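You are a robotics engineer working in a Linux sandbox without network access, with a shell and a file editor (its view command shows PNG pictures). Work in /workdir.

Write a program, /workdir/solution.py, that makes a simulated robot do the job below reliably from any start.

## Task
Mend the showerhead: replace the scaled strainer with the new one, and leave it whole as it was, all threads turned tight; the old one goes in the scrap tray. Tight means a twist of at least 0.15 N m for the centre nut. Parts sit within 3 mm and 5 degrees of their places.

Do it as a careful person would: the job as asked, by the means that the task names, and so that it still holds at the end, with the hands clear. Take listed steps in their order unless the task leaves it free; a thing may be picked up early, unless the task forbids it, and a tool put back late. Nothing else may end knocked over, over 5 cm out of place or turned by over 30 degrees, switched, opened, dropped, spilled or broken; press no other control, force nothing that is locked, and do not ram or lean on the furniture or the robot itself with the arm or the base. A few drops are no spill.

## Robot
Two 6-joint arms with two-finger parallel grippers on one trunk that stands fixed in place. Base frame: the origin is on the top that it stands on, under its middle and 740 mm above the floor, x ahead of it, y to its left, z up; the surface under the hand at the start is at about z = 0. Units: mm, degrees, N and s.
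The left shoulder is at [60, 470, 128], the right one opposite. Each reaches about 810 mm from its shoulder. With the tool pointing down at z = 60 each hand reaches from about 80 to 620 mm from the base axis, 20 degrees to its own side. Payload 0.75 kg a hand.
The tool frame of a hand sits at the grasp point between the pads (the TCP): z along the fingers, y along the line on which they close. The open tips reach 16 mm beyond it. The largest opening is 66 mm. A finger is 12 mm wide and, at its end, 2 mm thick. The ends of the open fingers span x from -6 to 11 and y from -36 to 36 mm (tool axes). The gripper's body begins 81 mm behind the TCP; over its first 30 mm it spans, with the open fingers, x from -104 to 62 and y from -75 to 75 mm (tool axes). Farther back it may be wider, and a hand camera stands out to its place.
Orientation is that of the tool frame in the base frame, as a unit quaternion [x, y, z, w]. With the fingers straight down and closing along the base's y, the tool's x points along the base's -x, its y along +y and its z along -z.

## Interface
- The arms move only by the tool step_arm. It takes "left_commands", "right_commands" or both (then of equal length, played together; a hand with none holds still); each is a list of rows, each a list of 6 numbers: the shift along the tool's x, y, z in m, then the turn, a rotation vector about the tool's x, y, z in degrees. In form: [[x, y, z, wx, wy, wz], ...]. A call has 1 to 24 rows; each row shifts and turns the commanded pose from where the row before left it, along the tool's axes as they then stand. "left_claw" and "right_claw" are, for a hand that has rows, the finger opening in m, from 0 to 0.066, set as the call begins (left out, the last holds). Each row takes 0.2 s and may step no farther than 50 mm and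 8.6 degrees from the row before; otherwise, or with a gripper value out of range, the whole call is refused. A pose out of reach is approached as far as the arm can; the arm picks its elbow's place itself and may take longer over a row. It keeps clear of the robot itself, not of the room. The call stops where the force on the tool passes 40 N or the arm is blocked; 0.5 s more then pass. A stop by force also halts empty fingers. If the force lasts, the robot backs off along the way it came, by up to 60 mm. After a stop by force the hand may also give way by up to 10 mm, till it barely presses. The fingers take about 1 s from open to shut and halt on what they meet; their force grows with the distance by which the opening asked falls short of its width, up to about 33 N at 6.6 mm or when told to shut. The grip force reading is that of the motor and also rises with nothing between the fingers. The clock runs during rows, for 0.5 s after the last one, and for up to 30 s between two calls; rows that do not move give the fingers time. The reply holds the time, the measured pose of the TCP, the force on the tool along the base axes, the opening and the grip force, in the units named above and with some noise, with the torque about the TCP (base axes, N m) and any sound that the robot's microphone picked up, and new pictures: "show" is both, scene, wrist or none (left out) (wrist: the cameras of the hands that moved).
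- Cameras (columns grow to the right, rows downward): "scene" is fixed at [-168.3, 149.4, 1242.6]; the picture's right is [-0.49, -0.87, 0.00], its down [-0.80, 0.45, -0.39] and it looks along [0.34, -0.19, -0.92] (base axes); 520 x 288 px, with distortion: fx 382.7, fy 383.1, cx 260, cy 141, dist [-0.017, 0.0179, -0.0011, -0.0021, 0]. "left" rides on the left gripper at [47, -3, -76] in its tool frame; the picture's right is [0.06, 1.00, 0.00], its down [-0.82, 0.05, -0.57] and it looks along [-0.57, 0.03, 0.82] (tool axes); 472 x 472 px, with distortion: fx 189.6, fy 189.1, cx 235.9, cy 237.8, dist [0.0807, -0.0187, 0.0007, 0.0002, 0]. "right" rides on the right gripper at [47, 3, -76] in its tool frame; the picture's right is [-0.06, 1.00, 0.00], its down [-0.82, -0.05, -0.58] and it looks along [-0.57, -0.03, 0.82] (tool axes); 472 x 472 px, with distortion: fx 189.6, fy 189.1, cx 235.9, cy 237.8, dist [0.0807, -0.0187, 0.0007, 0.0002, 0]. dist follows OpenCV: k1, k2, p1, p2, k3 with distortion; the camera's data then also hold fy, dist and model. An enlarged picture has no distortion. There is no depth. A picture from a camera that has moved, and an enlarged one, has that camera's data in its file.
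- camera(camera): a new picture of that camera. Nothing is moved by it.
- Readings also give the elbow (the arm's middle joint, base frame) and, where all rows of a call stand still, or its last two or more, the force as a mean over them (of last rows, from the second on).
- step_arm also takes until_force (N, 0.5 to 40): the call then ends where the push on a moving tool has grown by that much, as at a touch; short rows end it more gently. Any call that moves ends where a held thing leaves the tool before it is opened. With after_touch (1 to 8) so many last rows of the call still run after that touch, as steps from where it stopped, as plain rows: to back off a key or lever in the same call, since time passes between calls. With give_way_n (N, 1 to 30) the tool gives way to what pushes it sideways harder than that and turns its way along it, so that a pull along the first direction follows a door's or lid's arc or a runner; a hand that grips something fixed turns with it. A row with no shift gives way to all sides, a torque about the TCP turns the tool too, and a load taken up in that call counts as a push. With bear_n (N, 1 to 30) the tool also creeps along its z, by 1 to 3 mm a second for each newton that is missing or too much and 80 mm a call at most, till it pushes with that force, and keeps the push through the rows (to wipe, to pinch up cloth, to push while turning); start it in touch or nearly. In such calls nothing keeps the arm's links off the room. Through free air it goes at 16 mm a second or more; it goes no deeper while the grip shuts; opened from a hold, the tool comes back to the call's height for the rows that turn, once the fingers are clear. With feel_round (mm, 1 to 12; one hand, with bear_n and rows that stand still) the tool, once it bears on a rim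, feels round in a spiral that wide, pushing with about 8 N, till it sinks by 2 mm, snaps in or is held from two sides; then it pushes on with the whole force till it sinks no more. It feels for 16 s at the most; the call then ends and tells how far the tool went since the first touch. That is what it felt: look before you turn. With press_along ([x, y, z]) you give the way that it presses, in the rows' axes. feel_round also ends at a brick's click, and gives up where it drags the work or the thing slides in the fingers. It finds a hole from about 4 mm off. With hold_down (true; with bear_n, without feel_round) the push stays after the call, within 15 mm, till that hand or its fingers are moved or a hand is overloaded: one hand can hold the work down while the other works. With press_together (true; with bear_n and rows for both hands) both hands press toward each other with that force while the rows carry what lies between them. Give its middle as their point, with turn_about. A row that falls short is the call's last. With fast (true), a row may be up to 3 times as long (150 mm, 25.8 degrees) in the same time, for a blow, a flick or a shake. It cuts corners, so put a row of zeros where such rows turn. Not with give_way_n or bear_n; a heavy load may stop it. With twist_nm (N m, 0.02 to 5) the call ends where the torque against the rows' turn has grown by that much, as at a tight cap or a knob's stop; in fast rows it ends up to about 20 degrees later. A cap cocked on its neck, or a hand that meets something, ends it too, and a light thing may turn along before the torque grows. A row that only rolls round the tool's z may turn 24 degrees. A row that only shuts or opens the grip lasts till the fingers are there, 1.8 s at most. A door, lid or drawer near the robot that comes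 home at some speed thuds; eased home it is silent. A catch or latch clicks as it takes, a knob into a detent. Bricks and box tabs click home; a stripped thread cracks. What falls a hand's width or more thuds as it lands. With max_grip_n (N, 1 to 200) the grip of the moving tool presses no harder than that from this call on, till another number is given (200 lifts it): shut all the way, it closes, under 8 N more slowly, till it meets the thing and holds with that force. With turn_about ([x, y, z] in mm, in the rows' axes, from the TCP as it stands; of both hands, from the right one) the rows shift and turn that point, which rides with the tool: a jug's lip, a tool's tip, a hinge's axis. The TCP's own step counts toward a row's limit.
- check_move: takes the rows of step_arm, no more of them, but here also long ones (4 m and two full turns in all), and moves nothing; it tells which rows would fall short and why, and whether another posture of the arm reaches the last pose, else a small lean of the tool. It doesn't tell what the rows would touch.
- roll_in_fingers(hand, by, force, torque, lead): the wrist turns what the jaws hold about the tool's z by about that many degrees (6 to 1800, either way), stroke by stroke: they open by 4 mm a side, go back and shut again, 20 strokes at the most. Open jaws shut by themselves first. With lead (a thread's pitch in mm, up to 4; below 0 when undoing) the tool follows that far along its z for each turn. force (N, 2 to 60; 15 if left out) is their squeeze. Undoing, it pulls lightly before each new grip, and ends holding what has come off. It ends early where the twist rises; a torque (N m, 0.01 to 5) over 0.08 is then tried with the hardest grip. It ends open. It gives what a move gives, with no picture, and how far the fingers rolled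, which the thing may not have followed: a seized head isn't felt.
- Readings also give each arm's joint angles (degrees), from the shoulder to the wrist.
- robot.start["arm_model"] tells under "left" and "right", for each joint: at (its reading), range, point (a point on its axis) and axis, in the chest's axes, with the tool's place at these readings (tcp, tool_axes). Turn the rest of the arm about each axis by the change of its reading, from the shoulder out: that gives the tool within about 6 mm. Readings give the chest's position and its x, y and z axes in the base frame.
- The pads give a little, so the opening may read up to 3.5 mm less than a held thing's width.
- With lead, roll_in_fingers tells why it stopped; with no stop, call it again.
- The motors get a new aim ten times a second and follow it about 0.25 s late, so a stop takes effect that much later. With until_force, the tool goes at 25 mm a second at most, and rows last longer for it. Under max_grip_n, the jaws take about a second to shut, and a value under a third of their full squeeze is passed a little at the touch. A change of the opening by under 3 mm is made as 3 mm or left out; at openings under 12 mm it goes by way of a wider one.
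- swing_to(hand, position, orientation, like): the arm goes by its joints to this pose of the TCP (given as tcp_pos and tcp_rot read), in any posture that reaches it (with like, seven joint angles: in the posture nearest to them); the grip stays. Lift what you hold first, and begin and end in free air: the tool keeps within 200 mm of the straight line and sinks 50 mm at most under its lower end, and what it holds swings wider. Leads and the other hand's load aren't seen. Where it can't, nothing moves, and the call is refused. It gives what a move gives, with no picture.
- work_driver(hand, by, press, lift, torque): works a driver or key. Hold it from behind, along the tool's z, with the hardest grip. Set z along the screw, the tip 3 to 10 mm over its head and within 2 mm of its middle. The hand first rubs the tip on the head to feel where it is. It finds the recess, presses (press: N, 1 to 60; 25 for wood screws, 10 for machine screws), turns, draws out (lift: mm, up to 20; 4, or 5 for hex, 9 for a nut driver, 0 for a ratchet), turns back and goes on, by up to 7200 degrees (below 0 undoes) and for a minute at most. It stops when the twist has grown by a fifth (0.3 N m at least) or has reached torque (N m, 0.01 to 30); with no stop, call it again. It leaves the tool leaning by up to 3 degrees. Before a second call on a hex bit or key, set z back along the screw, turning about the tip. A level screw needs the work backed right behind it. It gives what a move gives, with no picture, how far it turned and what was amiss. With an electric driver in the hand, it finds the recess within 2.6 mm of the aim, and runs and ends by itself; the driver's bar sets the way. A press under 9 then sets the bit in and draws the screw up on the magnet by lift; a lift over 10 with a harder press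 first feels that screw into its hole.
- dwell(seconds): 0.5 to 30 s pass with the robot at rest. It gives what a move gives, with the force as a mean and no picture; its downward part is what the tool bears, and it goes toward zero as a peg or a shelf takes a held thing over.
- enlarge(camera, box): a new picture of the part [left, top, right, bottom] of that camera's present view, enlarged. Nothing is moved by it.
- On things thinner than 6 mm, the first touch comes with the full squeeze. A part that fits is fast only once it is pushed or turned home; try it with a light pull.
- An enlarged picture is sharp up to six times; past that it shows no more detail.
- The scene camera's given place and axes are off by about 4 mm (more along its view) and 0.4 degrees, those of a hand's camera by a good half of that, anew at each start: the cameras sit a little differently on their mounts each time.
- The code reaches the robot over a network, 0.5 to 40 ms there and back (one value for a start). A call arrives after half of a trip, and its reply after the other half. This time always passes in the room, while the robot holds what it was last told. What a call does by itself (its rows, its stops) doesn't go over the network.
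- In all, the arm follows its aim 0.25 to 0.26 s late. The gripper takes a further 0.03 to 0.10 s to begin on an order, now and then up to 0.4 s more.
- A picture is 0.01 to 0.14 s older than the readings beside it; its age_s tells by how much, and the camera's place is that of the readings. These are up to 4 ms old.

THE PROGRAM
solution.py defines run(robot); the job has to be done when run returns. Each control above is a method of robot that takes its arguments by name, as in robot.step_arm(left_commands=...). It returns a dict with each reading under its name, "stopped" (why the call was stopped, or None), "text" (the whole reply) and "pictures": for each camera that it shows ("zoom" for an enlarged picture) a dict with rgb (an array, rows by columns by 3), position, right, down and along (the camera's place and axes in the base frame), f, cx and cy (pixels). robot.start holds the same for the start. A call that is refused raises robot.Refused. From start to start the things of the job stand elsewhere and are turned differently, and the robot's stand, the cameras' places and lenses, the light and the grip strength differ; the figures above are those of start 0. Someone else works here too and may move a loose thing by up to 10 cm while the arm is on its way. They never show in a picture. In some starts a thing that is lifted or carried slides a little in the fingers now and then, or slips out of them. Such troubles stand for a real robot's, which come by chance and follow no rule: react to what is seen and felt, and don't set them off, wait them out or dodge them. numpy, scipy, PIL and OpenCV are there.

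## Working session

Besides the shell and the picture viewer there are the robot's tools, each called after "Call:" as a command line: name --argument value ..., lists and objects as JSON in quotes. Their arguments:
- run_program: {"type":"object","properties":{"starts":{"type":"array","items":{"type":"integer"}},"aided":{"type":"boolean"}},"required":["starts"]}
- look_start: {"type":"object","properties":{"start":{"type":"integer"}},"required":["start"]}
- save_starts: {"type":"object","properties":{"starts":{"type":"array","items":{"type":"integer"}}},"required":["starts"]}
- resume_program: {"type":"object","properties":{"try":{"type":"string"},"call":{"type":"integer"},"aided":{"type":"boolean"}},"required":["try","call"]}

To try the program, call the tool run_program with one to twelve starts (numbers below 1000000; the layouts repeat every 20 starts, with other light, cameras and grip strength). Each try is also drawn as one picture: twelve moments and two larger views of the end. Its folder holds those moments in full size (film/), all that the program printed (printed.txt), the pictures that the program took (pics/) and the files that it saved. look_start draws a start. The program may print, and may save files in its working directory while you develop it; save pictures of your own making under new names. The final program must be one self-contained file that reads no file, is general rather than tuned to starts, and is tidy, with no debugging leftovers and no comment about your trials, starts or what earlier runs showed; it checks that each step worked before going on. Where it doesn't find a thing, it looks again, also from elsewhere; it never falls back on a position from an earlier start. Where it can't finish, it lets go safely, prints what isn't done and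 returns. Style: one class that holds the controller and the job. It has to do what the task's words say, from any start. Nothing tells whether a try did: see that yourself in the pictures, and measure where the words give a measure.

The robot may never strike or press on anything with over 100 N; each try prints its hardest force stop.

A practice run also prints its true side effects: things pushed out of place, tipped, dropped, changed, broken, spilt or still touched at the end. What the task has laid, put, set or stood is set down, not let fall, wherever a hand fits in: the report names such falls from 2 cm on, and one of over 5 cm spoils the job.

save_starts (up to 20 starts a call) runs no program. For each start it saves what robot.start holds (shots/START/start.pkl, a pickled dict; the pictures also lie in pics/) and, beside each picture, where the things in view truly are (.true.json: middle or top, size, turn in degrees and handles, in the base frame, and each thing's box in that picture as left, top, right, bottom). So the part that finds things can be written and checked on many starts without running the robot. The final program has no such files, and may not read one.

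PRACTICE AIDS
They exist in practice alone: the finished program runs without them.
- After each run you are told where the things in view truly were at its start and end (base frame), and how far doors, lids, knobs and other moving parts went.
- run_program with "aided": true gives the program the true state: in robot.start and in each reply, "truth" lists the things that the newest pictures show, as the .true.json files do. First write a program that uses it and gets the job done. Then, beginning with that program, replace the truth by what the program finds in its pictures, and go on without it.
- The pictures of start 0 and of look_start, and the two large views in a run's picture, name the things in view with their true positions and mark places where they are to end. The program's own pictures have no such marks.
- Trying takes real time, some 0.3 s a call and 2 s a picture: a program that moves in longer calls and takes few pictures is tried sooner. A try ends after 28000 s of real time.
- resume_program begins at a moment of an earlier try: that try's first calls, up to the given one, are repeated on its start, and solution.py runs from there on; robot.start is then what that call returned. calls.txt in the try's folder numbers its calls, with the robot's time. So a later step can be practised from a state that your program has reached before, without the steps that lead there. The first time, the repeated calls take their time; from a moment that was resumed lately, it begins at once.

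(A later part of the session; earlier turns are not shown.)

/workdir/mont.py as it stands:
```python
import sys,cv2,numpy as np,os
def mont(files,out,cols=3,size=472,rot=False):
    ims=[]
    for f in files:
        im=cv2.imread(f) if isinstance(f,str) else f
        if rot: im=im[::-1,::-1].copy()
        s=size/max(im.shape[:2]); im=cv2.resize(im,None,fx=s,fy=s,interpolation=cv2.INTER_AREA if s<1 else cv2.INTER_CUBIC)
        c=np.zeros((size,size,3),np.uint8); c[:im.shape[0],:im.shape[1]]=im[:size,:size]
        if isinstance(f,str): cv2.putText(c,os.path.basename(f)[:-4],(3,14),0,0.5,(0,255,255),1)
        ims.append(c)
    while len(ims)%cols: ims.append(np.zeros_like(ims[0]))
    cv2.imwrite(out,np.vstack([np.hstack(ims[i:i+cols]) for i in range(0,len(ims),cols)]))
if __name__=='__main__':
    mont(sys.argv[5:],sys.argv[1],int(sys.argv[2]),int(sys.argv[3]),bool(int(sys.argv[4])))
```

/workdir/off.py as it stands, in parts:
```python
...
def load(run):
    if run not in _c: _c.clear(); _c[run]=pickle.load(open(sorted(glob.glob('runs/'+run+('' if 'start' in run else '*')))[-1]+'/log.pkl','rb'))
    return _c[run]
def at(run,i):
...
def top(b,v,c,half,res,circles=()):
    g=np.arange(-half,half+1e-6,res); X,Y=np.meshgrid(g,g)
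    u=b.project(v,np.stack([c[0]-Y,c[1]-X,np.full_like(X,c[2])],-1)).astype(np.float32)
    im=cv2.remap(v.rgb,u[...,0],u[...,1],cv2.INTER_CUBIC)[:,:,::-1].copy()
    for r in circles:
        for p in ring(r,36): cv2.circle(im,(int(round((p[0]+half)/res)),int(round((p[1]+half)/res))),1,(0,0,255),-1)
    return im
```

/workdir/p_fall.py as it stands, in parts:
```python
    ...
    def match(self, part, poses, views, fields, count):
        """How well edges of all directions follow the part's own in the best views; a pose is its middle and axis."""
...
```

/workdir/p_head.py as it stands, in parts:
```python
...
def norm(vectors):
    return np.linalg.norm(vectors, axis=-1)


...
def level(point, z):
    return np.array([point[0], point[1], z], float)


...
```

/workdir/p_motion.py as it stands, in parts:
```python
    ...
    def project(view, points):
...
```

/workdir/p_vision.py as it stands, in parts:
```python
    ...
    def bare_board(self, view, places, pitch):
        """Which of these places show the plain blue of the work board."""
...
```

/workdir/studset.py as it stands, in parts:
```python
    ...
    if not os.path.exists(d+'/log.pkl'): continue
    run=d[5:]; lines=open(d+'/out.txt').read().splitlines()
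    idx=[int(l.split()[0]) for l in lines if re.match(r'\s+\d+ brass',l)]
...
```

Call:
run_program --starts '[30,31,32,33,34,35,36,37]' --aided true

```text
start 30: the program ran to its end; ended at 1031 s after 533 calls; force stops 0; side effects: none; picture: runs/029_start30/film.png
truly, at the start (base frame, mm): new strainer middle [413.0, 215.0, 18.0], turned 99.0 degrees; spray plate middle [315.0, 60.0, 97.0], turned -90.0 degrees; centre nut middle [315.0, 60.0, 112.0], turned -90.0 degrees; scrap tray top [395.0, -140.0, 15.0], turned -90.0 degrees; scrap tray middle [395.0, -140.0, 24.0], turned -90.0 degrees; showerhead middle [315.0, 60.0, 63.0], turned -90.0 degrees; showerhead work board middle [325.0, 60.0, 6.0], turned -90.0 degrees; showerhead leaflet middle [587.0, 42.0, 133.0], turned -90.0 degrees
truly, at the end (base frame, mm): new strainer middle [413.0, 215.0, 18.0], turned 99.0 degrees; water spreader middle [347.0, 189.0, 18.0], turned -160.0 degrees; spray plate middle [237.0, 286.0, 18.0], turned -77.0 degrees; centre nut middle [316.0, 260.0, 20.0], turned -108.0 degrees; scaled strainer middle [292.0, 59.0, 70.0], turned -80.0 degrees; scrap tray top [395.0, -140.0, 15.0], turned -90.0 degrees; scrap tray middle [395.0, -140.0, 24.0], turned -90.0 degrees; showerhead middle [315.0, 60.0, 63.0], turned -90.0 degrees
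267 DROP water spreader [-35.  73. 131.]
267 remove set_down travel move glide follow : injected
371 DROP scaled strainer [-13.   0. 129.]
371 scrap set_down travel move glide follow : injected
404 scrap locate salvage : there is no way to pick up the scaled strainer
436 scrap locate salvage : there is no way to pick up the scaled strainer
468 scrap locate salvage : there is no way to pick up the scaled strainer
500 scrap locate salvage : there is no way to pick up the scaled strainer
532 scrap locate salvage : there is no way to pick up the scaled strainer
Not done: lay the scaled strainer in the tray; fit the new strainer; refit the water spreader; refit the spray plate; screw the centre nut on tight; check the scrap tray.

start 31: the program ran to its end; ended at 1610 s after 965 calls; force stops 0; side effects: none; picture: runs/029_start31/film.png
truly, at the start (base frame, mm): new strainer middle [422.0, 123.0, 18.0], turned 82.0 degrees; spray plate middle [315.0, 10.0, 97.0], turned -90.0 degrees; centre nut middle [315.0, 10.0, 112.0], turned -90.0 degrees; scrap tray top [395.0, -190.0, 15.0], turned -90.0 degrees; scrap tray middle [395.0, -190.0, 24.0], turned -90.0 degrees; showerhead middle [315.0, 10.0, 63.0], turned -90.0 degrees; showerhead work board middle [325.0, 10.0, 6.0], turned -90.0 degrees; showerhead leaflet middle [598.0, -29.0, 133.0], turned -89.0 degrees
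truly, at the end (base frame, mm): spray plate middle [315.0, 9.0, 97.0], turned -86.0 degrees; centre nut middle [315.0, 10.0, 112.0], turned 0.0 degrees; scaled strainer middle [394.0, -188.0, 22.0], turned 44.0 degrees; scrap tray top [395.0, -190.0, 15.0], turned -90.0 degrees; scrap tray middle [395.0, -190.0, 24.0], turned -90.0 degrees
268 DROP spray plate [-0.  1. 98.]
268 remove lift_off draw_up move glide follow : injected
590 refit_nut fetch take confirm : the centre nut is not where it was
615 DROP centre nut [-15.  27. 132.]
615 refit_nut slip_on travel move glide follow : injected
688 DROP centre nut [ -4.   9. 130.]
688 refit_nut slip_on travel move glide follow : injected
The showerhead is mended.

start 32: the program ran to its end; ended at 1405 s after 828 calls; force stops 0; side effects: none; picture: runs/029_start32/film.png
truly, at the start (base frame, mm): new strainer middle [255.0, 116.0, 18.0], turned 151.0 degrees; spray plate middle [315.0, 10.0, 97.0], turned -90.0 degrees; centre nut middle [315.0, 10.0, 112.0], turned -90.0 degrees; scrap tray top [395.0, -190.0, 15.0], turned -90.0 degrees; showerhead middle [315.0, 10.0, 63.0], turned -90.0 degrees; scrap tray middle [395.0, -190.0, 24.0], turned -90.0 degrees; showerhead work board middle [325.0, 10.0, 6.0], turned -90.0 degrees; showerhead leaflet middle [591.0, 88.0, 133.0], turned -89.0 degrees
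truly, at the end (base frame, mm): spray plate middle [315.0, 11.0, 97.0], turned -30.0 degrees; centre nut middle [314.0, 11.0, 112.0], turned 0.0 degrees; scaled strainer middle [393.0, -191.0, 22.0], turned 46.0 degrees; scrap tray top [395.0, -190.0, 15.0], turned -90.0 degrees; scrap tray middle [395.0, -190.0, 24.0], turned -90.0 degrees
384 DROP water spreader [-26. 119. 129.]
384 refit slip_on travel move glide follow : injected
495 DROP spray plate [-24.  39. 129.]
495 refit slip_on travel move glide follow : injected
619 DROP centre nut [-28. 105. 132.]
619 refit_nut slip_on travel move glide follow : injected
The showerhead is mended.

start 33: the program ran to its end; ended at 1077 s after 545 calls; force stops 0; side effects: none; picture: runs/029_start33/film.png
truly, at the start (base frame, mm): new strainer middle [440.0, 136.0, 18.0], turned -94.0 degrees; spray plate middle [315.0, 110.0, 97.0], turned -90.0 degrees; centre nut middle [315.0, 110.0, 112.0], turned -90.0 degrees; scrap tray top [395.0, -90.0, 15.0], turned -90.0 degrees; showerhead middle [315.0, 110.0, 63.0], turned -90.0 degrees; showerhead work board middle [325.0, 110.0, 6.0], turned -90.0 degrees; scrap tray middle [395.0, -90.0, 24.0], turned -90.0 degrees; showerhead leaflet middle [594.0, 113.0, 133.0], turned -89.0 degrees
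truly, at the end (base frame, mm): new strainer middle [440.0, 136.0, 18.0], turned -94.0 degrees; water spreader middle [315.0, 110.0, 84.0], turned -90.0 degrees; spray plate middle [290.0, 191.0, 54.0], turned -94.0 degrees; scrap tray top [395.0, -90.0, 15.0], turned -90.0 degrees; showerhead middle [315.0, 110.0, 63.0], turned -90.0 degrees; showerhead work board middle [325.0, 110.0, 6.0], turned -90.0 degrees; scrap tray middle [395.0, -90.0, 24.0], turned -90.0 degrees
truly, parts that move: iron heat dial turns from 0 (shut) to 270 (open) degrees: 0 at the start, 0 to 0 on the way, 0 at the end
198 DROP centre nut [ -1.   2. 133.]
198 remove set_down travel move glide follow : injected
255 remove locate salvage : there is no way to pick up the centre nut
303 remove locate salvage : there is no way to pick up the centre nut
372 DROP spray plate [ -0.   1. 129.]
372 remove set_down travel move glide follow : injected
395 DROP spray plate [-33.  82. 128.]
395 remove set_down travel move glide follow : injected
431 remove locate salvage settle glide follow drive drive call call : the robot refused: row 8 steps farther than a row can; nothing moved
467 remove locate salvage settle glide follow drive drive call call : the robot refused: row 8 steps farther than a row can; nothing moved
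503 remove locate salvage settle glide follow drive drive call call : the robot refused: row 8 steps farther than a row can; nothing moved
539 remove locate salvage settle glide follow drive drive call call : the robot refused: row 8 steps farther than a row can; nothing moved
Not done: take off the spray plate; take out the water spreader; lay the scaled strainer in the tray; fit the new strainer; refit the water spreader; refit the spray plate; screw the centre nut on tig

start 34: the program ran to its end; ended at 1745 s after 810 calls; force stops 0; side effects: none; picture: runs/029_start34/film.png
truly, at the start (base frame, mm): new strainer middle [492.0, 150.0, 18.0], turned -160.0 degrees; spray plate middle [365.0, 110.0, 97.0], turned -90.0 degrees; centre nut middle [365.0, 110.0, 112.0], turned -90.0 degrees; scrap tray top [445.0, -90.0, 15.0], turned -90.0 degrees; scrap tray middle [445.0, -90.0, 24.0], turned -90.0 degrees; showerhead middle [365.0, 110.0, 63.0], turned -90.0 degrees; showerhead work board middle [375.0, 110.0, 6.0], turned -90.0 degrees; showerhead leaflet middle [647.0, 122.0, 133.0], turned -91.0 degrees
truly, at the end (base frame, mm): new strainer middle [492.0, 150.0, 18.0], turned -160.0 degrees; spray plate middle [365.0, 109.0, 97.0], turned -90.0 degrees; centre nut middle [350.0, 238.0, 20.0], turned -60.0 degrees; scrap tray top [445.0, -90.0, 15.0], turned -90.0 degrees; showerhead middle [365.0, 110.0, 63.0], turned -90.0 degrees; showerhead work board middle [375.0, 110.0, 6.0], turned -90.0 degrees
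228 DROP centre nut [  0.   4. 131.]
228 remove set_down travel move glide follow : injected
267 remove locate salvage settle glide follow drive drive call call : the robot refused: row 10 steps farther than a row can; nothing moved
313 DROP centre nut [-16. 127. 132.]
313 let_go set_down travel move glide follow : injected
313 remove locate salvage let_go let_go set_down travel move glide follow : injected
479 remove locate : the centre nut does not stay upright
646 remove locate : the centre nut does not stay upright
808 remove locate : the centre nut does not stay upright
Not done: undo the centre nut; take off the spray plate; take out the water spreader; lay the scaled strainer in the tray; fit the new strainer; refit the water spreader; refit the spray plate; screw

start 35: the program ran to its end; ended at 977 s after 627 calls; force stops 0; side effects: none; picture: runs/029_start35/film.png
truly, at the start (base frame, mm): new strainer middle [398.0, 227.0, 18.0], turned -11.0 degrees; spray plate middle [365.0, -40.0, 97.0], turned -90.0 degrees; centre nut middle [365.0, -40.0, 112.0], turned -90.0 degrees; scrap tray top [445.0, -240.0, 15.0], turned -90.0 degrees; showerhead middle [365.0, -40.0, 63.0], turned -90.0 degrees; scrap tray middle [445.0, -240.0, 24.0], turned -90.0 degrees; showerhead work board middle [375.0, -40.0, 6.0], turned -90.0 degrees; showerhead leaflet middle [647.0, 19.0, 133.0], turned -91.0 degrees
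truly, at the end (base frame, mm): spray plate middle [365.0, -40.0, 97.0], turned -94.0 degrees; centre nut middle [365.0, -40.0, 112.0], turned -89.0 degrees; scaled strainer middle [445.0, -238.0, 22.0], turned -113.0 degrees; scrap tray top [445.0, -240.0, 15.0], turned -90.0 degrees; scrap tray middle [445.0, -240.0, 24.0], turned -90.0 degrees
423 DROP centre nut [-15. -21. 132.]
423 refit_nut slip_on travel move glide follow : injected
The showerhead is mended.

start 36: the program ran to its end; ended at 1105 s after 700 calls; force stops 0; side effects: none; picture: runs/029_start36/film.png
truly, at the start (base frame, mm): new strainer middle [383.0, 141.0, 18.0], turned 106.0 degrees; spray plate middle [365.0, -90.0, 97.0], turned -90.0 degrees; centre nut middle [365.0, -90.0, 112.0], turned -90.0 degrees; scrap tray top [445.0, -290.0, 15.0], turned -90.0 degrees; showerhead middle [365.0, -90.0, 63.0], turned -90.0 degrees; scrap tray middle [445.0, -290.0, 24.0], turned -90.0 degrees; showerhead work board middle [375.0, -90.0, 6.0], turned -90.0 degrees; showerhead leaflet middle [644.0, -128.0, 133.0], turned -88.0 degrees
truly, at the end (base frame, mm): new strainer middle [364.0, -91.0, 70.0], turned 25.0 degrees; water spreader middle [365.0, -90.0, 83.0], turned -62.0 degrees; spray plate middle [364.0, -91.0, 97.0], turned -91.0 degrees; centre nut middle [364.0, -91.0, 112.0], turned 64.0 degrees; scaled strainer middle [443.0, -291.0, 22.0], turned -117.0 degrees; scrap tray top [445.0, -290.0, 15.0], turned -90.0 degrees; scrap tray middle [445.0, -290.0, 24.0], turned -90.0 degrees; showerhead middle [364.0, -91.0, 63.0], turned -90.0 degrees; showerhead work board middle [375.0, -90.0, 6.0], turned -90.0 degrees
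60 take_stock bring_near take confirm : the new strainer is not where it was
409 DROP water spreader [-90. -95. 129.]
409 refit slip_on travel move glide follow : injected
The showerhead is mended.

start 37: the program ran to its end; ended at 1185 s after 712 calls; force stops 0; side effects: none; picture: runs/029_start37/film.png
truly, at the start (base frame, mm): new strainer middle [308.0, 227.0, 18.0], turned -94.0 degrees; spray plate middle [365.0, 110.0, 97.0], turned -90.0 degrees; centre nut middle [365.0, 110.0, 112.0], turned -90.0 degrees; scrap tray top [445.0, -90.0, 15.0], turned -90.0 degrees; scrap tray middle [445.0, -90.0, 24.0], turned -90.0 degrees; showerhead middle [365.0, 110.0, 63.0], turned -90.0 degrees; showerhead work board middle [375.0, 110.0, 6.0], turned -90.0 degrees; showerhead leaflet middle [650.0, 104.0, 133.0], turned -89.0 degrees
truly, at the end (base frame, mm): water spreader middle [366.0, 110.0, 83.0], turned -90.0 degrees; spray plate middle [365.0, 110.0, 97.0], turned -30.0 degrees; centre nut middle [365.0, 110.0, 112.0], turned -21.0 degrees; scaled strainer middle [444.0, -91.0, 22.0], turned 158.0 degrees; scrap tray top [445.0, -90.0, 15.0], turned -90.0 degrees; showerhead middle [365.0, 110.0, 63.0], turned -90.0 degrees; showerhead work board middle [375.0, 110.0, 6.0], turned -90.0 degrees
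202 DROP centre nut [-27.  23. 132.]
202 remove set_down travel move glide follow : injected
273 DROP spray plate [-17.  39. 128.]
273 remove set_down travel move glide follow : injected
385 DROP scaled strainer [-22. -14. 131.]
385 scrap set_down travel move glide follow : injected
The showerhead is mended.
```

```bash
cd /workdir && cat > fl.py <<'E'
from off import *
import sys,re
# fl.py run...: the story of each fall
for run in sys.argv[1:]:
    L=load(run); print('##',run); name=None
    for l in open('runs/'+run+'/out.txt'):
        l=l.rstrip()
        m=re.match(r'DROP (\d+) (\w+ \w+)',l)
        if m: name=m.group(2)
        else: m=re.match(r'\s+(\d+) pose (\w+ \w+)',l)
        if m:
            t=[t for e in L[:int(m.group(1))+1] for t in e[2].get('truth') or [] if t['name']==m.group(2)][-1]
            h=[t for e in L[:int(m.group(1))+1] for t in e[2].get('truth') or [] if t['name']=='showerhead'][-1]
            print(re.sub(r' +',' ',l),'| TRUE',np.subtract(t['centre'],level(h['centre'],0)),t['tilt'])
        elif re.match(r'\s+\d+ (salvage|lifted)|Trouble: (?!inj)',l): print(re.sub(r' +',' ',l))
E
python3 fl.py 029_start3{0,1,2,3,5,6,7} | cut -c1-190; python3 fl.py 029_start34 | head -24
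```

```text
## 029_start30
DROP 267 water spreader [-35.25 72.63 130.99] | TRUE [-48. 144.  18.] 180
 300 pose water spreader [268. 204. 31.] 5 0.95 True [266.08 205.67 22.32] [-0.01 0.01 -1. ] | TRUE [-48. 144.  18.] 180
 300 salvage left 2 [52. 0. 0.] [ 0.73 0.28 -0.62] -70.51
 307 lifted 2.20
 346 pose water spreader [336. 168. 31.] 5 0.94 True [346.72 192.55 12.27] [-0.01 0. 1. ] | TRUE [ 32. 129.  18.] 0
DROP 371 scaled strainer [-13.09 0.07 128.63] | TRUE [-23.  -1.  70.] 180
 404 pose scaled strainer [316.07 63.16 94. ] 5 0.73 True [292.99 62.22 69.19] [ 0.05 -0.07 1. ] | TRUE [-23.  -1.  70.] 180
Trouble: there is no way to pick up the scaled strainer.
 436 pose scaled strainer [316.14 62.99 94. ] 5 0.73 True [292.56 62.09 69.24] [ 0.05 -0.02 1. ] | TRUE [-23.  -1.  70.] 180
Trouble: there is no way to pick up the scaled strainer.
 468 pose scaled strainer [316.15 63.27 94. ] 5 0.72 True [293.06 61.98 68.89] [ 0.05 -0.03 1. ] | TRUE [-23.  -1.  70.] 180
Trouble: there is no way to pick up the scaled strainer.
 500 pose scaled strainer [316.26 63.29 94. ] 5 0.74 True [293.02 62.2 69.36] [ 0.02 -0.02 1. ] | TRUE [-23.  -1.  70.] 180
Trouble: there is no way to pick up the scaled strainer.
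 532 pose scaled strainer [316.37 62.94 94. ] 5 0.73 True [292.77 62.23 69.72] [ 0.02 -0.03 1. ] | TRUE [-23.  -1.  70.] 180
Trouble: there is no way to pick up the scaled strainer.
## 029_start31
DROP 268 spray plate [-0.39 0.53 98.31] | TRUE [ 0.  0. 97.] 0
Trouble: the centre nut is not where it was.
DROP 615 centre nut [-15.01 26.81 131.71] | TRUE [-17.  28.  99.] 7
 648 pose centre nut [315. 8.49 94. ] 5 0.63 True [298.77 36.2 95.9 ] [-0.07 0.15 0.99] | TRUE [-17.  28.  99.] 7
 648 salvage left -8 [ 0. 180. 0.] [ 0.07 -0.15 -0.99] -61.25
 653 lifted 26.10
DROP 688 centre nut [ -4.35 9.37 130.03] | TRUE [-18.  35. 102.] 97
 721 pose centre nut [315.09 8.08 94. ] 5 0.50 True [298.52 42.35 102.45] [-0.47 0.88 -0.06] | TRUE [-18.  35. 102.] 97
 721 salvage left 2 [90. 0. 0.] [ 0.01 -0.06 -1. ] -151.75
 727 lifted 16.50
 765 pose centre nut [208. 216. 31.] 5 0.65 True [214.79 211.74 20.02] [-0.4 -0.13 0.91] | TRUE [-104.  202.   20.] 0
 765 salvage left 2 [ 0. 180. 0.] [ 0.4 0.13 -0.91] 2.94
 771 lifted 25.70
## 029_start32
DROP 384 water spreader [-26.13 118.9 129.11] | TRUE [-30. 116.  30.] 19
 417 pose water spreader [276. 116. 31.] 5 0.91 True [290.08 129.44 24.76] [-0.26 -0.2 0.95] | TRUE [-30. 116.  30.] 19
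 417 salvage left 2 [ 0. 180. 0.] [ 0.26 0.2 -0.95] -40.25
 423 lifted 22.80
DROP 495 spray plate [-23.92 39.17 129.42] | TRUE [-27.  43. 101.] 8
 528 pose spray plate [248. 44. 31.] 5 0.21 True [268.82 17.12 19.52] [ 0.98 0.15 -0.08] | TRUE [-27.  43. 101.] 8
 539 pose spray plate [317.16 12.49 94. ] 5 0.80 True [291.04 54.56 95.29] [-0.08 0.11 0.99] | TRUE [-27.  43. 101.] 8
 539 salvage left 2 [ 0. 180. 0.] [ 0.08 -0.11 -0.99] -60.89
 544 lifted 21.80
DROP 619 centre nut [-28.25 105.26 132.45] | TRUE [-31. 104.  20.] 0
 652 pose centre nut [288. 112. 31.] 5 0.69 True [289.87 117.96 20.42] [-0.42 -0.18 0.89] | TRUE [-31. 104.  20.] 0
 652 salvage left 2 [ 0. 180. 0.] [ 0.42 0.18 -0.89] -133.90
 659 lifted 24.60
## 029_start33
DROP 198 centre nut [ -0.58 2.07 133.43] | TRUE [34. 63. 24.] 126
 231 pose centre nut [309.35 110.01 94. ] 5 0.31 True [328.34 138.39 96.39] [0.45 0.63 0.63] | TRUE [34. 63. 24.] 126
 243 pose centre nut [391.24 -87.81 36. ] 5 0.37 True [364.08 -40.79 26.27] [-0.01 -0.99 -0.13] | TRUE [34. 63. 24.] 126
Trouble: there is no way to pick up the centre nut.
 287 pose centre nut [309.39 109.8 94. ] 5 0.33 True [305.34 75.2 96.4 ] [-0.11 -0.79 0.61] | TRUE [34. 63. 24.] 126
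 298 pose centre nut [391.24 -87.81 36. ] 5 0.35 True [363.88 -41.09 26.85] [-0.03 -0.99 -0.11] | TRUE [34. 63. 24.] 126
Trouble: there is no way to pick up the centre nut.
 335 pose centre nut [309.28 110.23 94. ] 5 0.31 True [344.3 107.39 95.69] [ 0.78 -0.08 0.62] | TRUE [34. 63. 24.] 126
 347 pose centre nut [391.24 -87.81 36. ] 5 0.36 True [364.43 -40.83 26.03] [ 0. -0.99 -0.17] | TRUE [34. 63. 24.] 126
DROP 372 spray plate [ -0.17 0.84 128.95] | TRUE [ 0.  0. 97.] 0
DROP 395 spray plate [-33.39 82.2 128.27] | TRUE [-25.  81.  54.] 55
 428 pose spray plate [264. 184. 31.] 5 0.80 True [285.75 187.35 50.35] [-0.15 0.8 0.58] | TRUE [-25.  81.  54.] 55
 428 salvage left 2 [ 0. 180. 0.] [ 0.15 -0.8 -0.58] -51.06
Trouble: the robot refused: row 8 steps farther than a row can; nothing moved.
 464 pose spray plate [264. 184. 31.] 5 0.80 True [285.94 187.29 50.22] [-0.15 0.81 0.57] | TRUE [-25.  81.  54.] 55
 464 salvage left 2 [ 0. 180. 0.] [ 0.15 -0.81 -0.57] -51.36
Trouble: the robot refused: row 8 steps farther than a row can; nothing moved.
 500 pose spray plate [264. 184. 31.] 5 0.79 True [285.7 187.21 50.37] [-0.15 0.81 0.57] | TRUE [-25.  81.  54.] 55
 500 salvage left 2 [ 0. 180. 0.] [ 0.15 -0.81 -0.57] -51.37
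Trouble: the robot refused: row 8 steps farther than a row can; nothing moved.
 536 pose spray plate [268. 188. 31.] 5 0.80 True [285.62 187.49 50.45] [-0.15 0.8 0.58] | TRUE [-25.  81.  54.] 55
 536 salvage left 2 [ 0. 180. 0.] [ 0.15 -0.8 -0.58] -51.29
Trouble: the robot refused: row 8 steps farther than a row can; nothing moved.
## 029_start35
DROP 423 centre nut [-14.7 -21.32 131.99] | TRUE [-18. -28.  98.] 7
 455 pose centre nut [366.58 -33.67 94. ] 5 0.57 True [349.16 -61.75 94.68] [-0.14 -0.09 0.99] | TRUE [-18. -28.  98.] 7
 455 salvage right -8 [ 0. 180. 0.] [ 0.14 0.09 -0.99] 39.51
 461 lifted 26.40
## 029_start36
Trouble: the new strainer is not where it was.
DROP 409 water spreader [-90.22 -94.73 129.1 ] | TRUE [-89. -96.  18.] 0
 441 pose water spreader [ 264. -200. 31.] 5 0.93 True [ 273.71 -187.53 12.17] [ 0. -0.01 1. ] | TRUE [-89. -96.  18.] 0
## 029_start37
DROP 202 centre nut [-27.42 23.42 132.45] | TRUE [-30.  25. 101.] 9
 235 pose centre nut [363.22 108.36 94. ] 5 0.68 True [332.41 133.44 98.44] [ 0.03 -0.13 0.99] | TRUE [-30.  25. 101.] 9
 235 salvage left -8 [ 0. 180. 0.] [-0.03 0.13 -0.99] -66.06
 241 lifted 24.50
DROP 273 spray plate [-17.22 38.95 128.39] | TRUE [-40.  63.  57.] 68
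 306 pose spray plate [316. 172. 31.] 5 0.82 True [326.7 167.37 54.63] [-0.53 0.76 0.37] | TRUE [-40.  63.  57.] 68
 306 salvage left 2 [ 0. 180. 0.] [ 0.53 -0.76 -0.37] -52.74
 317 lifted 23.10
DROP 385 scaled strainer [-22.17 -14.49 131.47] | TRUE [-39. -28. 101.] 0
 418 pose scaled strainer [363.08 108.29 94. ] 5 0.79 True [324.16 79.96 100.95] [0.05 0. 1. ] | TRUE [-39. -28. 101.] 0
 418 salvage left 2 [ 0. 180. 0.] [-0.05 -0. -1. ] -55.89
 423 lifted 39.50
## 029_start34
DROP 228 centre nut [ 0.05 3.68 131.19] | TRUE [14. 33. 98.] 173
 264 pose centre nut [370.64 111.59 94. ] 5 0.65 True [385.38 145.16 99.85] [ 0.01 -0.13 -0.99] | TRUE [14. 33. 98.] 173
 264 salvage left -8 [ 0. 50. 0.] [ 0.71 -0.37 -0.59] -22.71
Trouble: the robot refused: row 10 steps farther than a row can; nothing moved.
 300 pose centre nut [370.64 111.9 94. ] 5 0.65 True [384.74 145.33 99.64] [0.05 0.1 0.99] | TRUE [14. 33. 98.] 173
 300 salvage left 2 [ 0. 162. 0.] [ 0.1 0.17 -0.98] -120.08
 306 lifted 25.90
DROP 313 centre nut [-16.28 126.72 132.2 ] | TRUE [-15. 128.  20.] 180
 347 pose centre nut [370.63 111.66 94. ] 5 0.31 True [348.92 142.69 96.76] [-0.56 0.81 0.19] | TRUE [-15. 128.  20.] 180
 358 pose centre nut [449.3 -88.5 36. ] 5 0.39 True [422.26 -44.54 30.03] [ 0.03 -0.98 -0.18] | TRUE [-15. 128.  20.] 180
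 363 salvage left 2 [ 0. 180. 0.] [ 0. 0. -1.] -39.72
 369 lifted 0.00
 400 pose centre nut [370.63 111.66 94. ] 5 0.33 True [411.76 103.56 86.79] [-0.79 0.15 -0.6 ] | TRUE [-15. 128.  20.] 180
 411 pose centre nut [449.3 -88.5 36. ] 5 0.39 True [422.39 -44.81 31.35] [ 0.02 -0.97 -0.22] | TRUE [-15. 128.  20.] 180
 416 salvage left 2 [ 0. 180. 0.] [ 0. 0. -1.] -39.77
 422 lifted 0.00
 455 pose centre nut [370.63 111.66 94. ] 5 0.31 True [334.13 112.95 87.11] [-0.16 0.15 -0.97] | TRUE [-15. 128.  20.] 180
 466 pose centre nut [449.3 -88.5 36. ] 5 0.40 True [422.11 -44.83 30.82] [ 0.03 -0.98 -0.19] | TRUE [-15. 128.  20.] 180
 471 salvage left 2 [ 0. 180. 0.] [ 0. 0. -1.] -39.75
 477 lifted 0.70
Trouble: the centre nut does not stay upright.
 511 pose centre nut [370.52 111.8 94. ] 5 0.31 True [336.11 115.25 91.86] [0.44 0.53 0.72] | TRUE [-15. 128.  20.] 180
 523 pose centre nut [449.3 -88.5 36. ] 5 0.39 True [422.39 -43.27 29.2 ] [ 0.02 -0.98 -0.22] | TRUE [-15. 128.  20.] 180
```

```bash
cd /workdir; cat > bm.py <<'E'
from off import *
ims=[]
for run,i in (('029_start33',198),('029_start34',313),('029_start32',619)):
    L=load(run); U=0; n=0; row=[]
    t=[t for e in L[:i+1] for t in e[2].get('truth') or [] if t['name']=='centre nut'][-1]['centre']
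    for j in range(i+1,i+26):
        if L[j][0]=='camera':
            b,a,v=at(run,j); m=b.bare_board(v,b.board,4.0); U=U+m*1
            row.append(top(b,v,level(t,11),60,0.6))
    ims+=row[:8]+[cv2.resize(cv2.applyColorMap(np.uint8(U*40)[::-1,::-1][50:150,20:120],cv2.COLORMAP_JET),None,fx=2,fy=2,interpolation=0)]
mont(ims,'pics/m.png',9,200)
E
python3 bm.py; cp pics/m.png pics/m2.png; python3 - <<'E'
from off import *
ims=[]
for run,i in (('029_start31',648),('029_start31',721),('029_start31',765),('029_start32',652),('029_start34',264)):
    L=load(run); js=[j for j in range(i-14,i+1) if L[j][0]=='enlarge'][-5:]
    import re
    l=[l for l in open('runs/'+run+'/out.txt') if l.startswith('   %d pose'%i)][0]; c=np.array(re.findall(r'\[(.*?)\]',l)[1].split(),float)
    for j in js:
        b,a,v=at(run,j); u=b.project(v,c); s=int(24*v.focal[0]/norm(c-v.position))
        ims.append(cv2.getRectSubPix(v.rgb,(2*s,2*s),tuple(u))[::-1,::-1,::-1].copy())
mont(ims,'pics/m.png',10,190)
E
```

```text
(no output)
```

View /workdir/pics/m2.png

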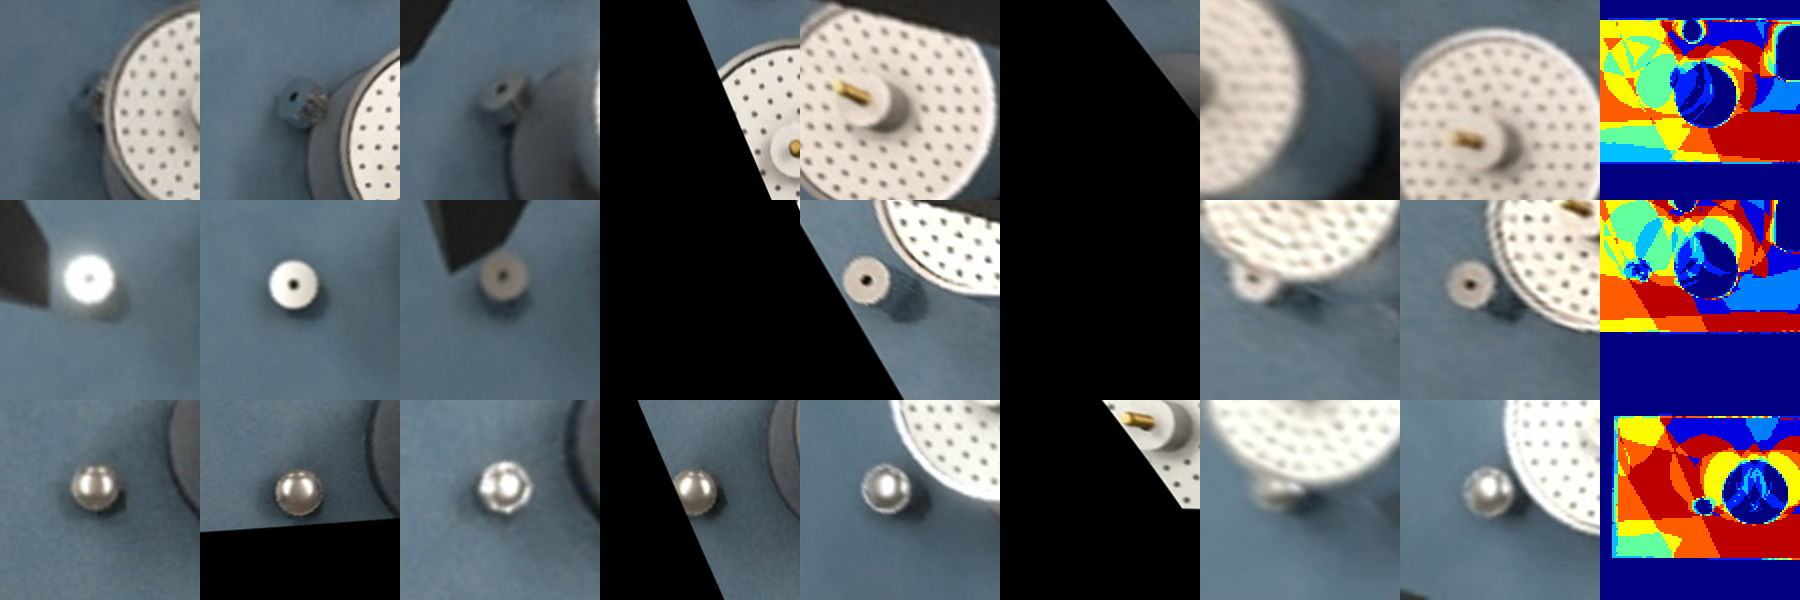

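View /workdir/pics/m.png

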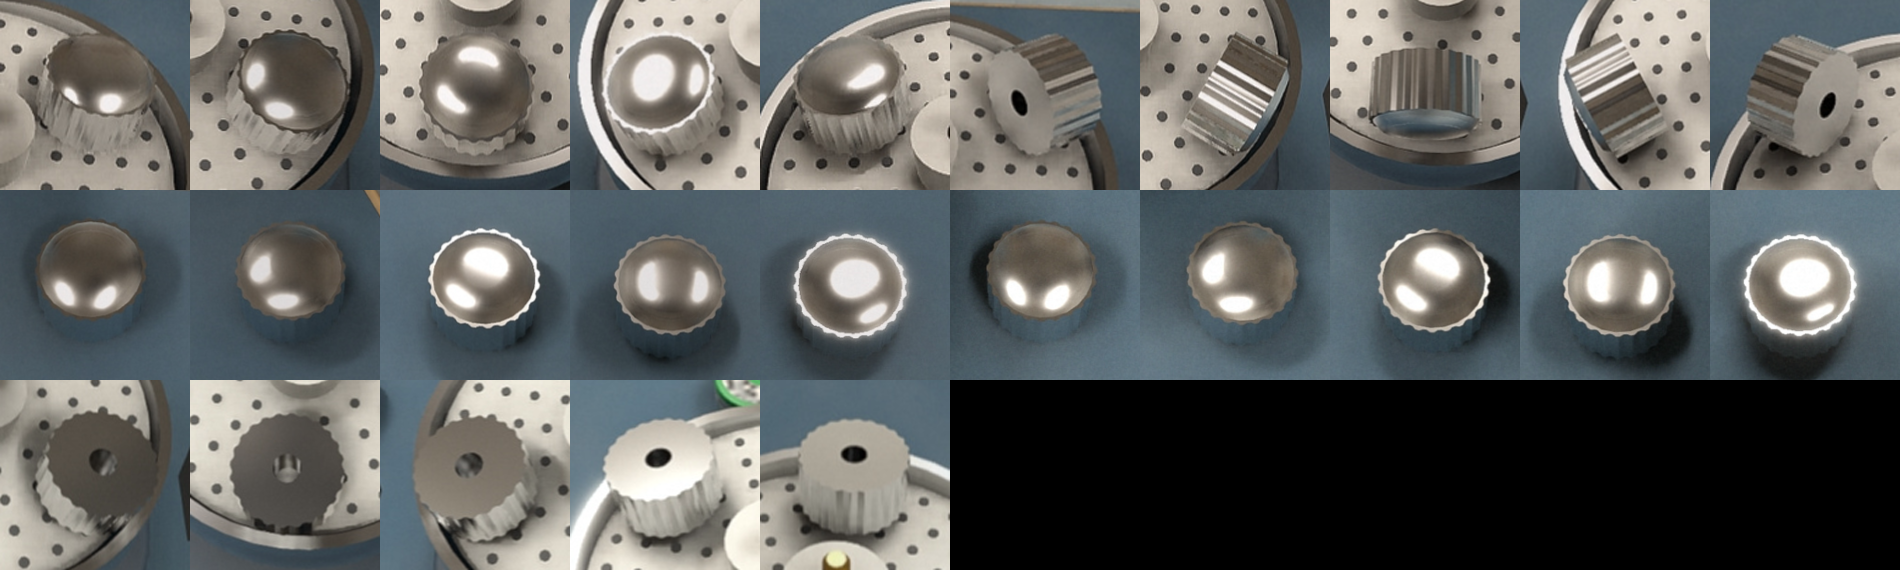

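```bash
cd /workdir && ls && cat parts.txt && wc -l p_*.py && cat mk.py jall.py jinj.py dev.py
```

```text
__pycache__
base0.py
base1.py
base2.py
bm.py
cal.py
col.py
dev.py
dr.py
dr2.py
dr3.py
dr4.py
dr5.py
dr6.py
dr7.py
dv.py
e1.py
e2.py
ed.py
fallset.pkl
fallset.py
fl.py
ft.py
j1.py
j2.py
j3.py
j4.py
j5.py
j6.py
j7.py
jall.py
jcreep.py
jdrop.py
jinj.py
jloc.py
kin.py
lag.py
mk.py
mont.py
off.py
old
p_circ.py
p_fall.py
p_find.py
p_hand.py
p_head.py
p_job.py
p_motion.py
p_vis0.py
p_vision.py
parts.txt
pics
plot.py
runs
sag.py
seq.py
shots
show.py
slim.py
solution.py
st.py
st2.py
start0
studset.pkl
studset.py
sv.py
sv2.py
t1.py
t2.py
t3.py
t4.py
t5.py
t6.py
tab.py
tau.py
tru.py
v015
v020
v023
vis.py
p_head.py p_motion.py p_vision.py p_find.py p_hand.py p_fall.py p_job.py
   57 p_circ.py
  154 p_fall.py
  192 p_find.py
  252 p_hand.py
  140 p_head.py
  221 p_job.py
  312 p_motion.py
   79 p_vis0.py
  178 p_vision.py
 1585 total
import sys,pickle,base64,glob
# mk.py job.py [rundir call]
s=''.join(open(f).read() for f in open('parts.txt').read().split())+open('dev.py').read()+open(sys.argv[1]).read()
if len(sys.argv)>2:
    L=pickle.load(open(sorted(glob.glob('runs/'+sys.argv[2]) or glob.glob('runs/'+sys.argv[2]+'*'))[-1]+'/log.pkl','rb')); s=s.replace('STATE=None','STATE=%r'%base64.b64encode(L[int(sys.argv[3])][3]))
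open('solution.py','w').write(s)
def job(b): b.mend()
def job(b):
    rng=np.random.default_rng(int(abs(b.state['left_tcp_pos'][0]*1000+b.state['right_tcp_pos'][1]*77))+SEED)
    left=[3]; plain=ShowerheadMender.drive
    def drive(s,arm,path,claw=None,**k):
        if arm.part and left[0] and claw is None and len(path)>4:
            d=s.command_for(arm,path[-1])[0]-s.command_for(arm,arm.aim)[0]
            near=apart(s.pose(arm)[0],s.head)<30; end=apart(s.pose(arm)[0]+d,s.head)<30
            p=(.45 if near else .25 if end else .06) if norm(d[:2])>40 else .03 if norm(d)>20 else 0
            if rng.random()<p:
                left[0]-=1; n=int(rng.integers(1,min(len(path)-1,6 if near else 99))); name=arm.part.name
                plain(s,arm,path[:n]); at=s.held_at(arm)-s.head
                plain(s,arm,path[n:n+2],claw=55); s.call('dwell',seconds=1.5); s.call('camera',camera='scene')
                print(len(s.log)-1,'DROP',name,at.round(),file=REAL); print('DROP',len(s.log)-1,name,at)
                s.state=dict(s.state,stopped='injected'); return False
        return plain(s,arm,path,claw,**k)
    Dev.drive=drive
    b.mend()
SEED=0

import pickle, contextlib, traceback, base64, sys
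np.set_printoptions(suppress=True,precision=2,linewidth=200)
STATE=None
def fmt(x):
    if isinstance(x,SimpleNamespace): return '<%s %s %.2f>'%(x.place,turn_of(x.axes).round(1) if tilt(x.axes)>0 else '',x.share)
    if isinstance(x,float): return '%.2f'%x
    if isinstance(x,tuple): return '('+' '.join(map(fmt,x))+')'
    return str(x)
class Dev(ShowerheadMender):
    def __init__(s,robot):
        s.log=[]
        if STATE:
            s.__dict__.update(pickle.loads(base64.b64decode(STATE))); s.robot=robot; s.state=robot.start
            s.board=grid(np.array([300,0,BOARD]),100,4.0); s.bare=np.unpackbits(s.bare)[:201*201].reshape(201,201)>0 if hasattr(s,'bare') else np.zeros((201,201),bool)
            for a in (s.left,s.right): a.lens.rgb=np.zeros((472,472,3),np.uint8); a.limits[4,0]=np.radians(14)
            for p,z in zip(s.parts,PARTS.values()): vars(p).update(z)
            for a in (s.left,s.right):
                if a.part and s.state['stopped']: a.aim=s.joints(a)
                if a.part: vars(a.hold).setdefault('width',a.part.width); vars(a.hold).setdefault('opening',a.part.opening)
        else: super().__init__(robot)
        s.note('start',{},robot.start)
    def debug(s,*a): print('  ',len(s.log)-1,*map(fmt,a))
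    def note(s,n,k,r):
        r=dict(r); r['pictures']={c:{**p,'rgb':cv2.imencode('.jpg',p['rgb'],[1,95,cv2.IMWRITE_JPEG_SAMPLING_FACTOR,cv2.IMWRITE_JPEG_SAMPLING_FACTOR_444])[1]} for c,p in (r.get('pictures') or {}).items()}
        keep=[a.lens.rgb for a in (s.left,s.right)]
        s.left.lens.rgb=s.right.lens.rgb=None
        s.log.append((n,k,r,pickle.dumps({k:np.packbits(v) if k=='bare' else v for k,v in s.__dict__.items() if k not in('log','robot','state','board')})))
        s.left.lens.rgb,s.right.lens.rgb=keep
    def call(s,n,**k):
        r=super().call(n,**k); s.note(n,k,r)
        x={k:v for k,v in r.items() if not k.startswith(('left_','right_','chest','stopped in')) and 'allow' not in k and k not in('truth','text','time','pictures') and v}
        if x: print('  #',len(s.log)-1,x)
        return r
    def attempt(s,step,*a):
        print('==',len(s.log)-1,'t',s.state['time'],step.__name__,*[x.name for x in a])
        def wrapped(*a):
            try: step(*a)
            except RuntimeError as e:
                where=' '.join(f.name for f in traceback.extract_tb(e.__traceback__)[1:]); print('!!',len(s.log)-1,where); print(len(s.log)-1,where,':',e,file=REAL); raise
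        return super().attempt(wrapped,*a)
    def let_go(s):
        try: super().let_go()
        except RuntimeError as e:
            where=' '.join(f.name for f in traceback.extract_tb(e.__traceback__)[1:]); print('!!',len(s.log)-1,where); print(len(s.log)-1,where,':',e,file=REAL); raise
    def say(s,a,tag=''):
        p,M=s.pose(a); h=a.name
        print(len(s.log)-1,tag,'p',p.round(1),'tilt',np.degrees(M[:2,2]).round(1),'yaw %.1f'%heading(M),'lag',np.degrees(a.aim-s.joints(a)).round(1),'F',s.state[h+'_force'],s.state[h+'_ft_torque'][2],'gap',s.gap(a))
    def tr(s,*names):
        for _,_,r,_ in s.log[::-1]:
            if r.get('truth'):
                for t in r['truth']:
                    if 'centre' in t and (any(n in t['name'] for n in names) or not names): print('    ',t['name'],t['centre'],t['size'],t['yaw'],t['tilt'],t['foot_top_z'])
                return
def run(robot):
    global REAL
    b=Dev(robot); REAL=sys.stdout
    with open('out.txt','w') as f, contextlib.redirect_stdout(f):
        try: job(b)
        except Exception: traceback.print_exc(file=f)
        finally: pickle.dump(b.log,open('log.pkl','wb'))
    print(open('out.txt').read().splitlines()[-1][:200])
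```

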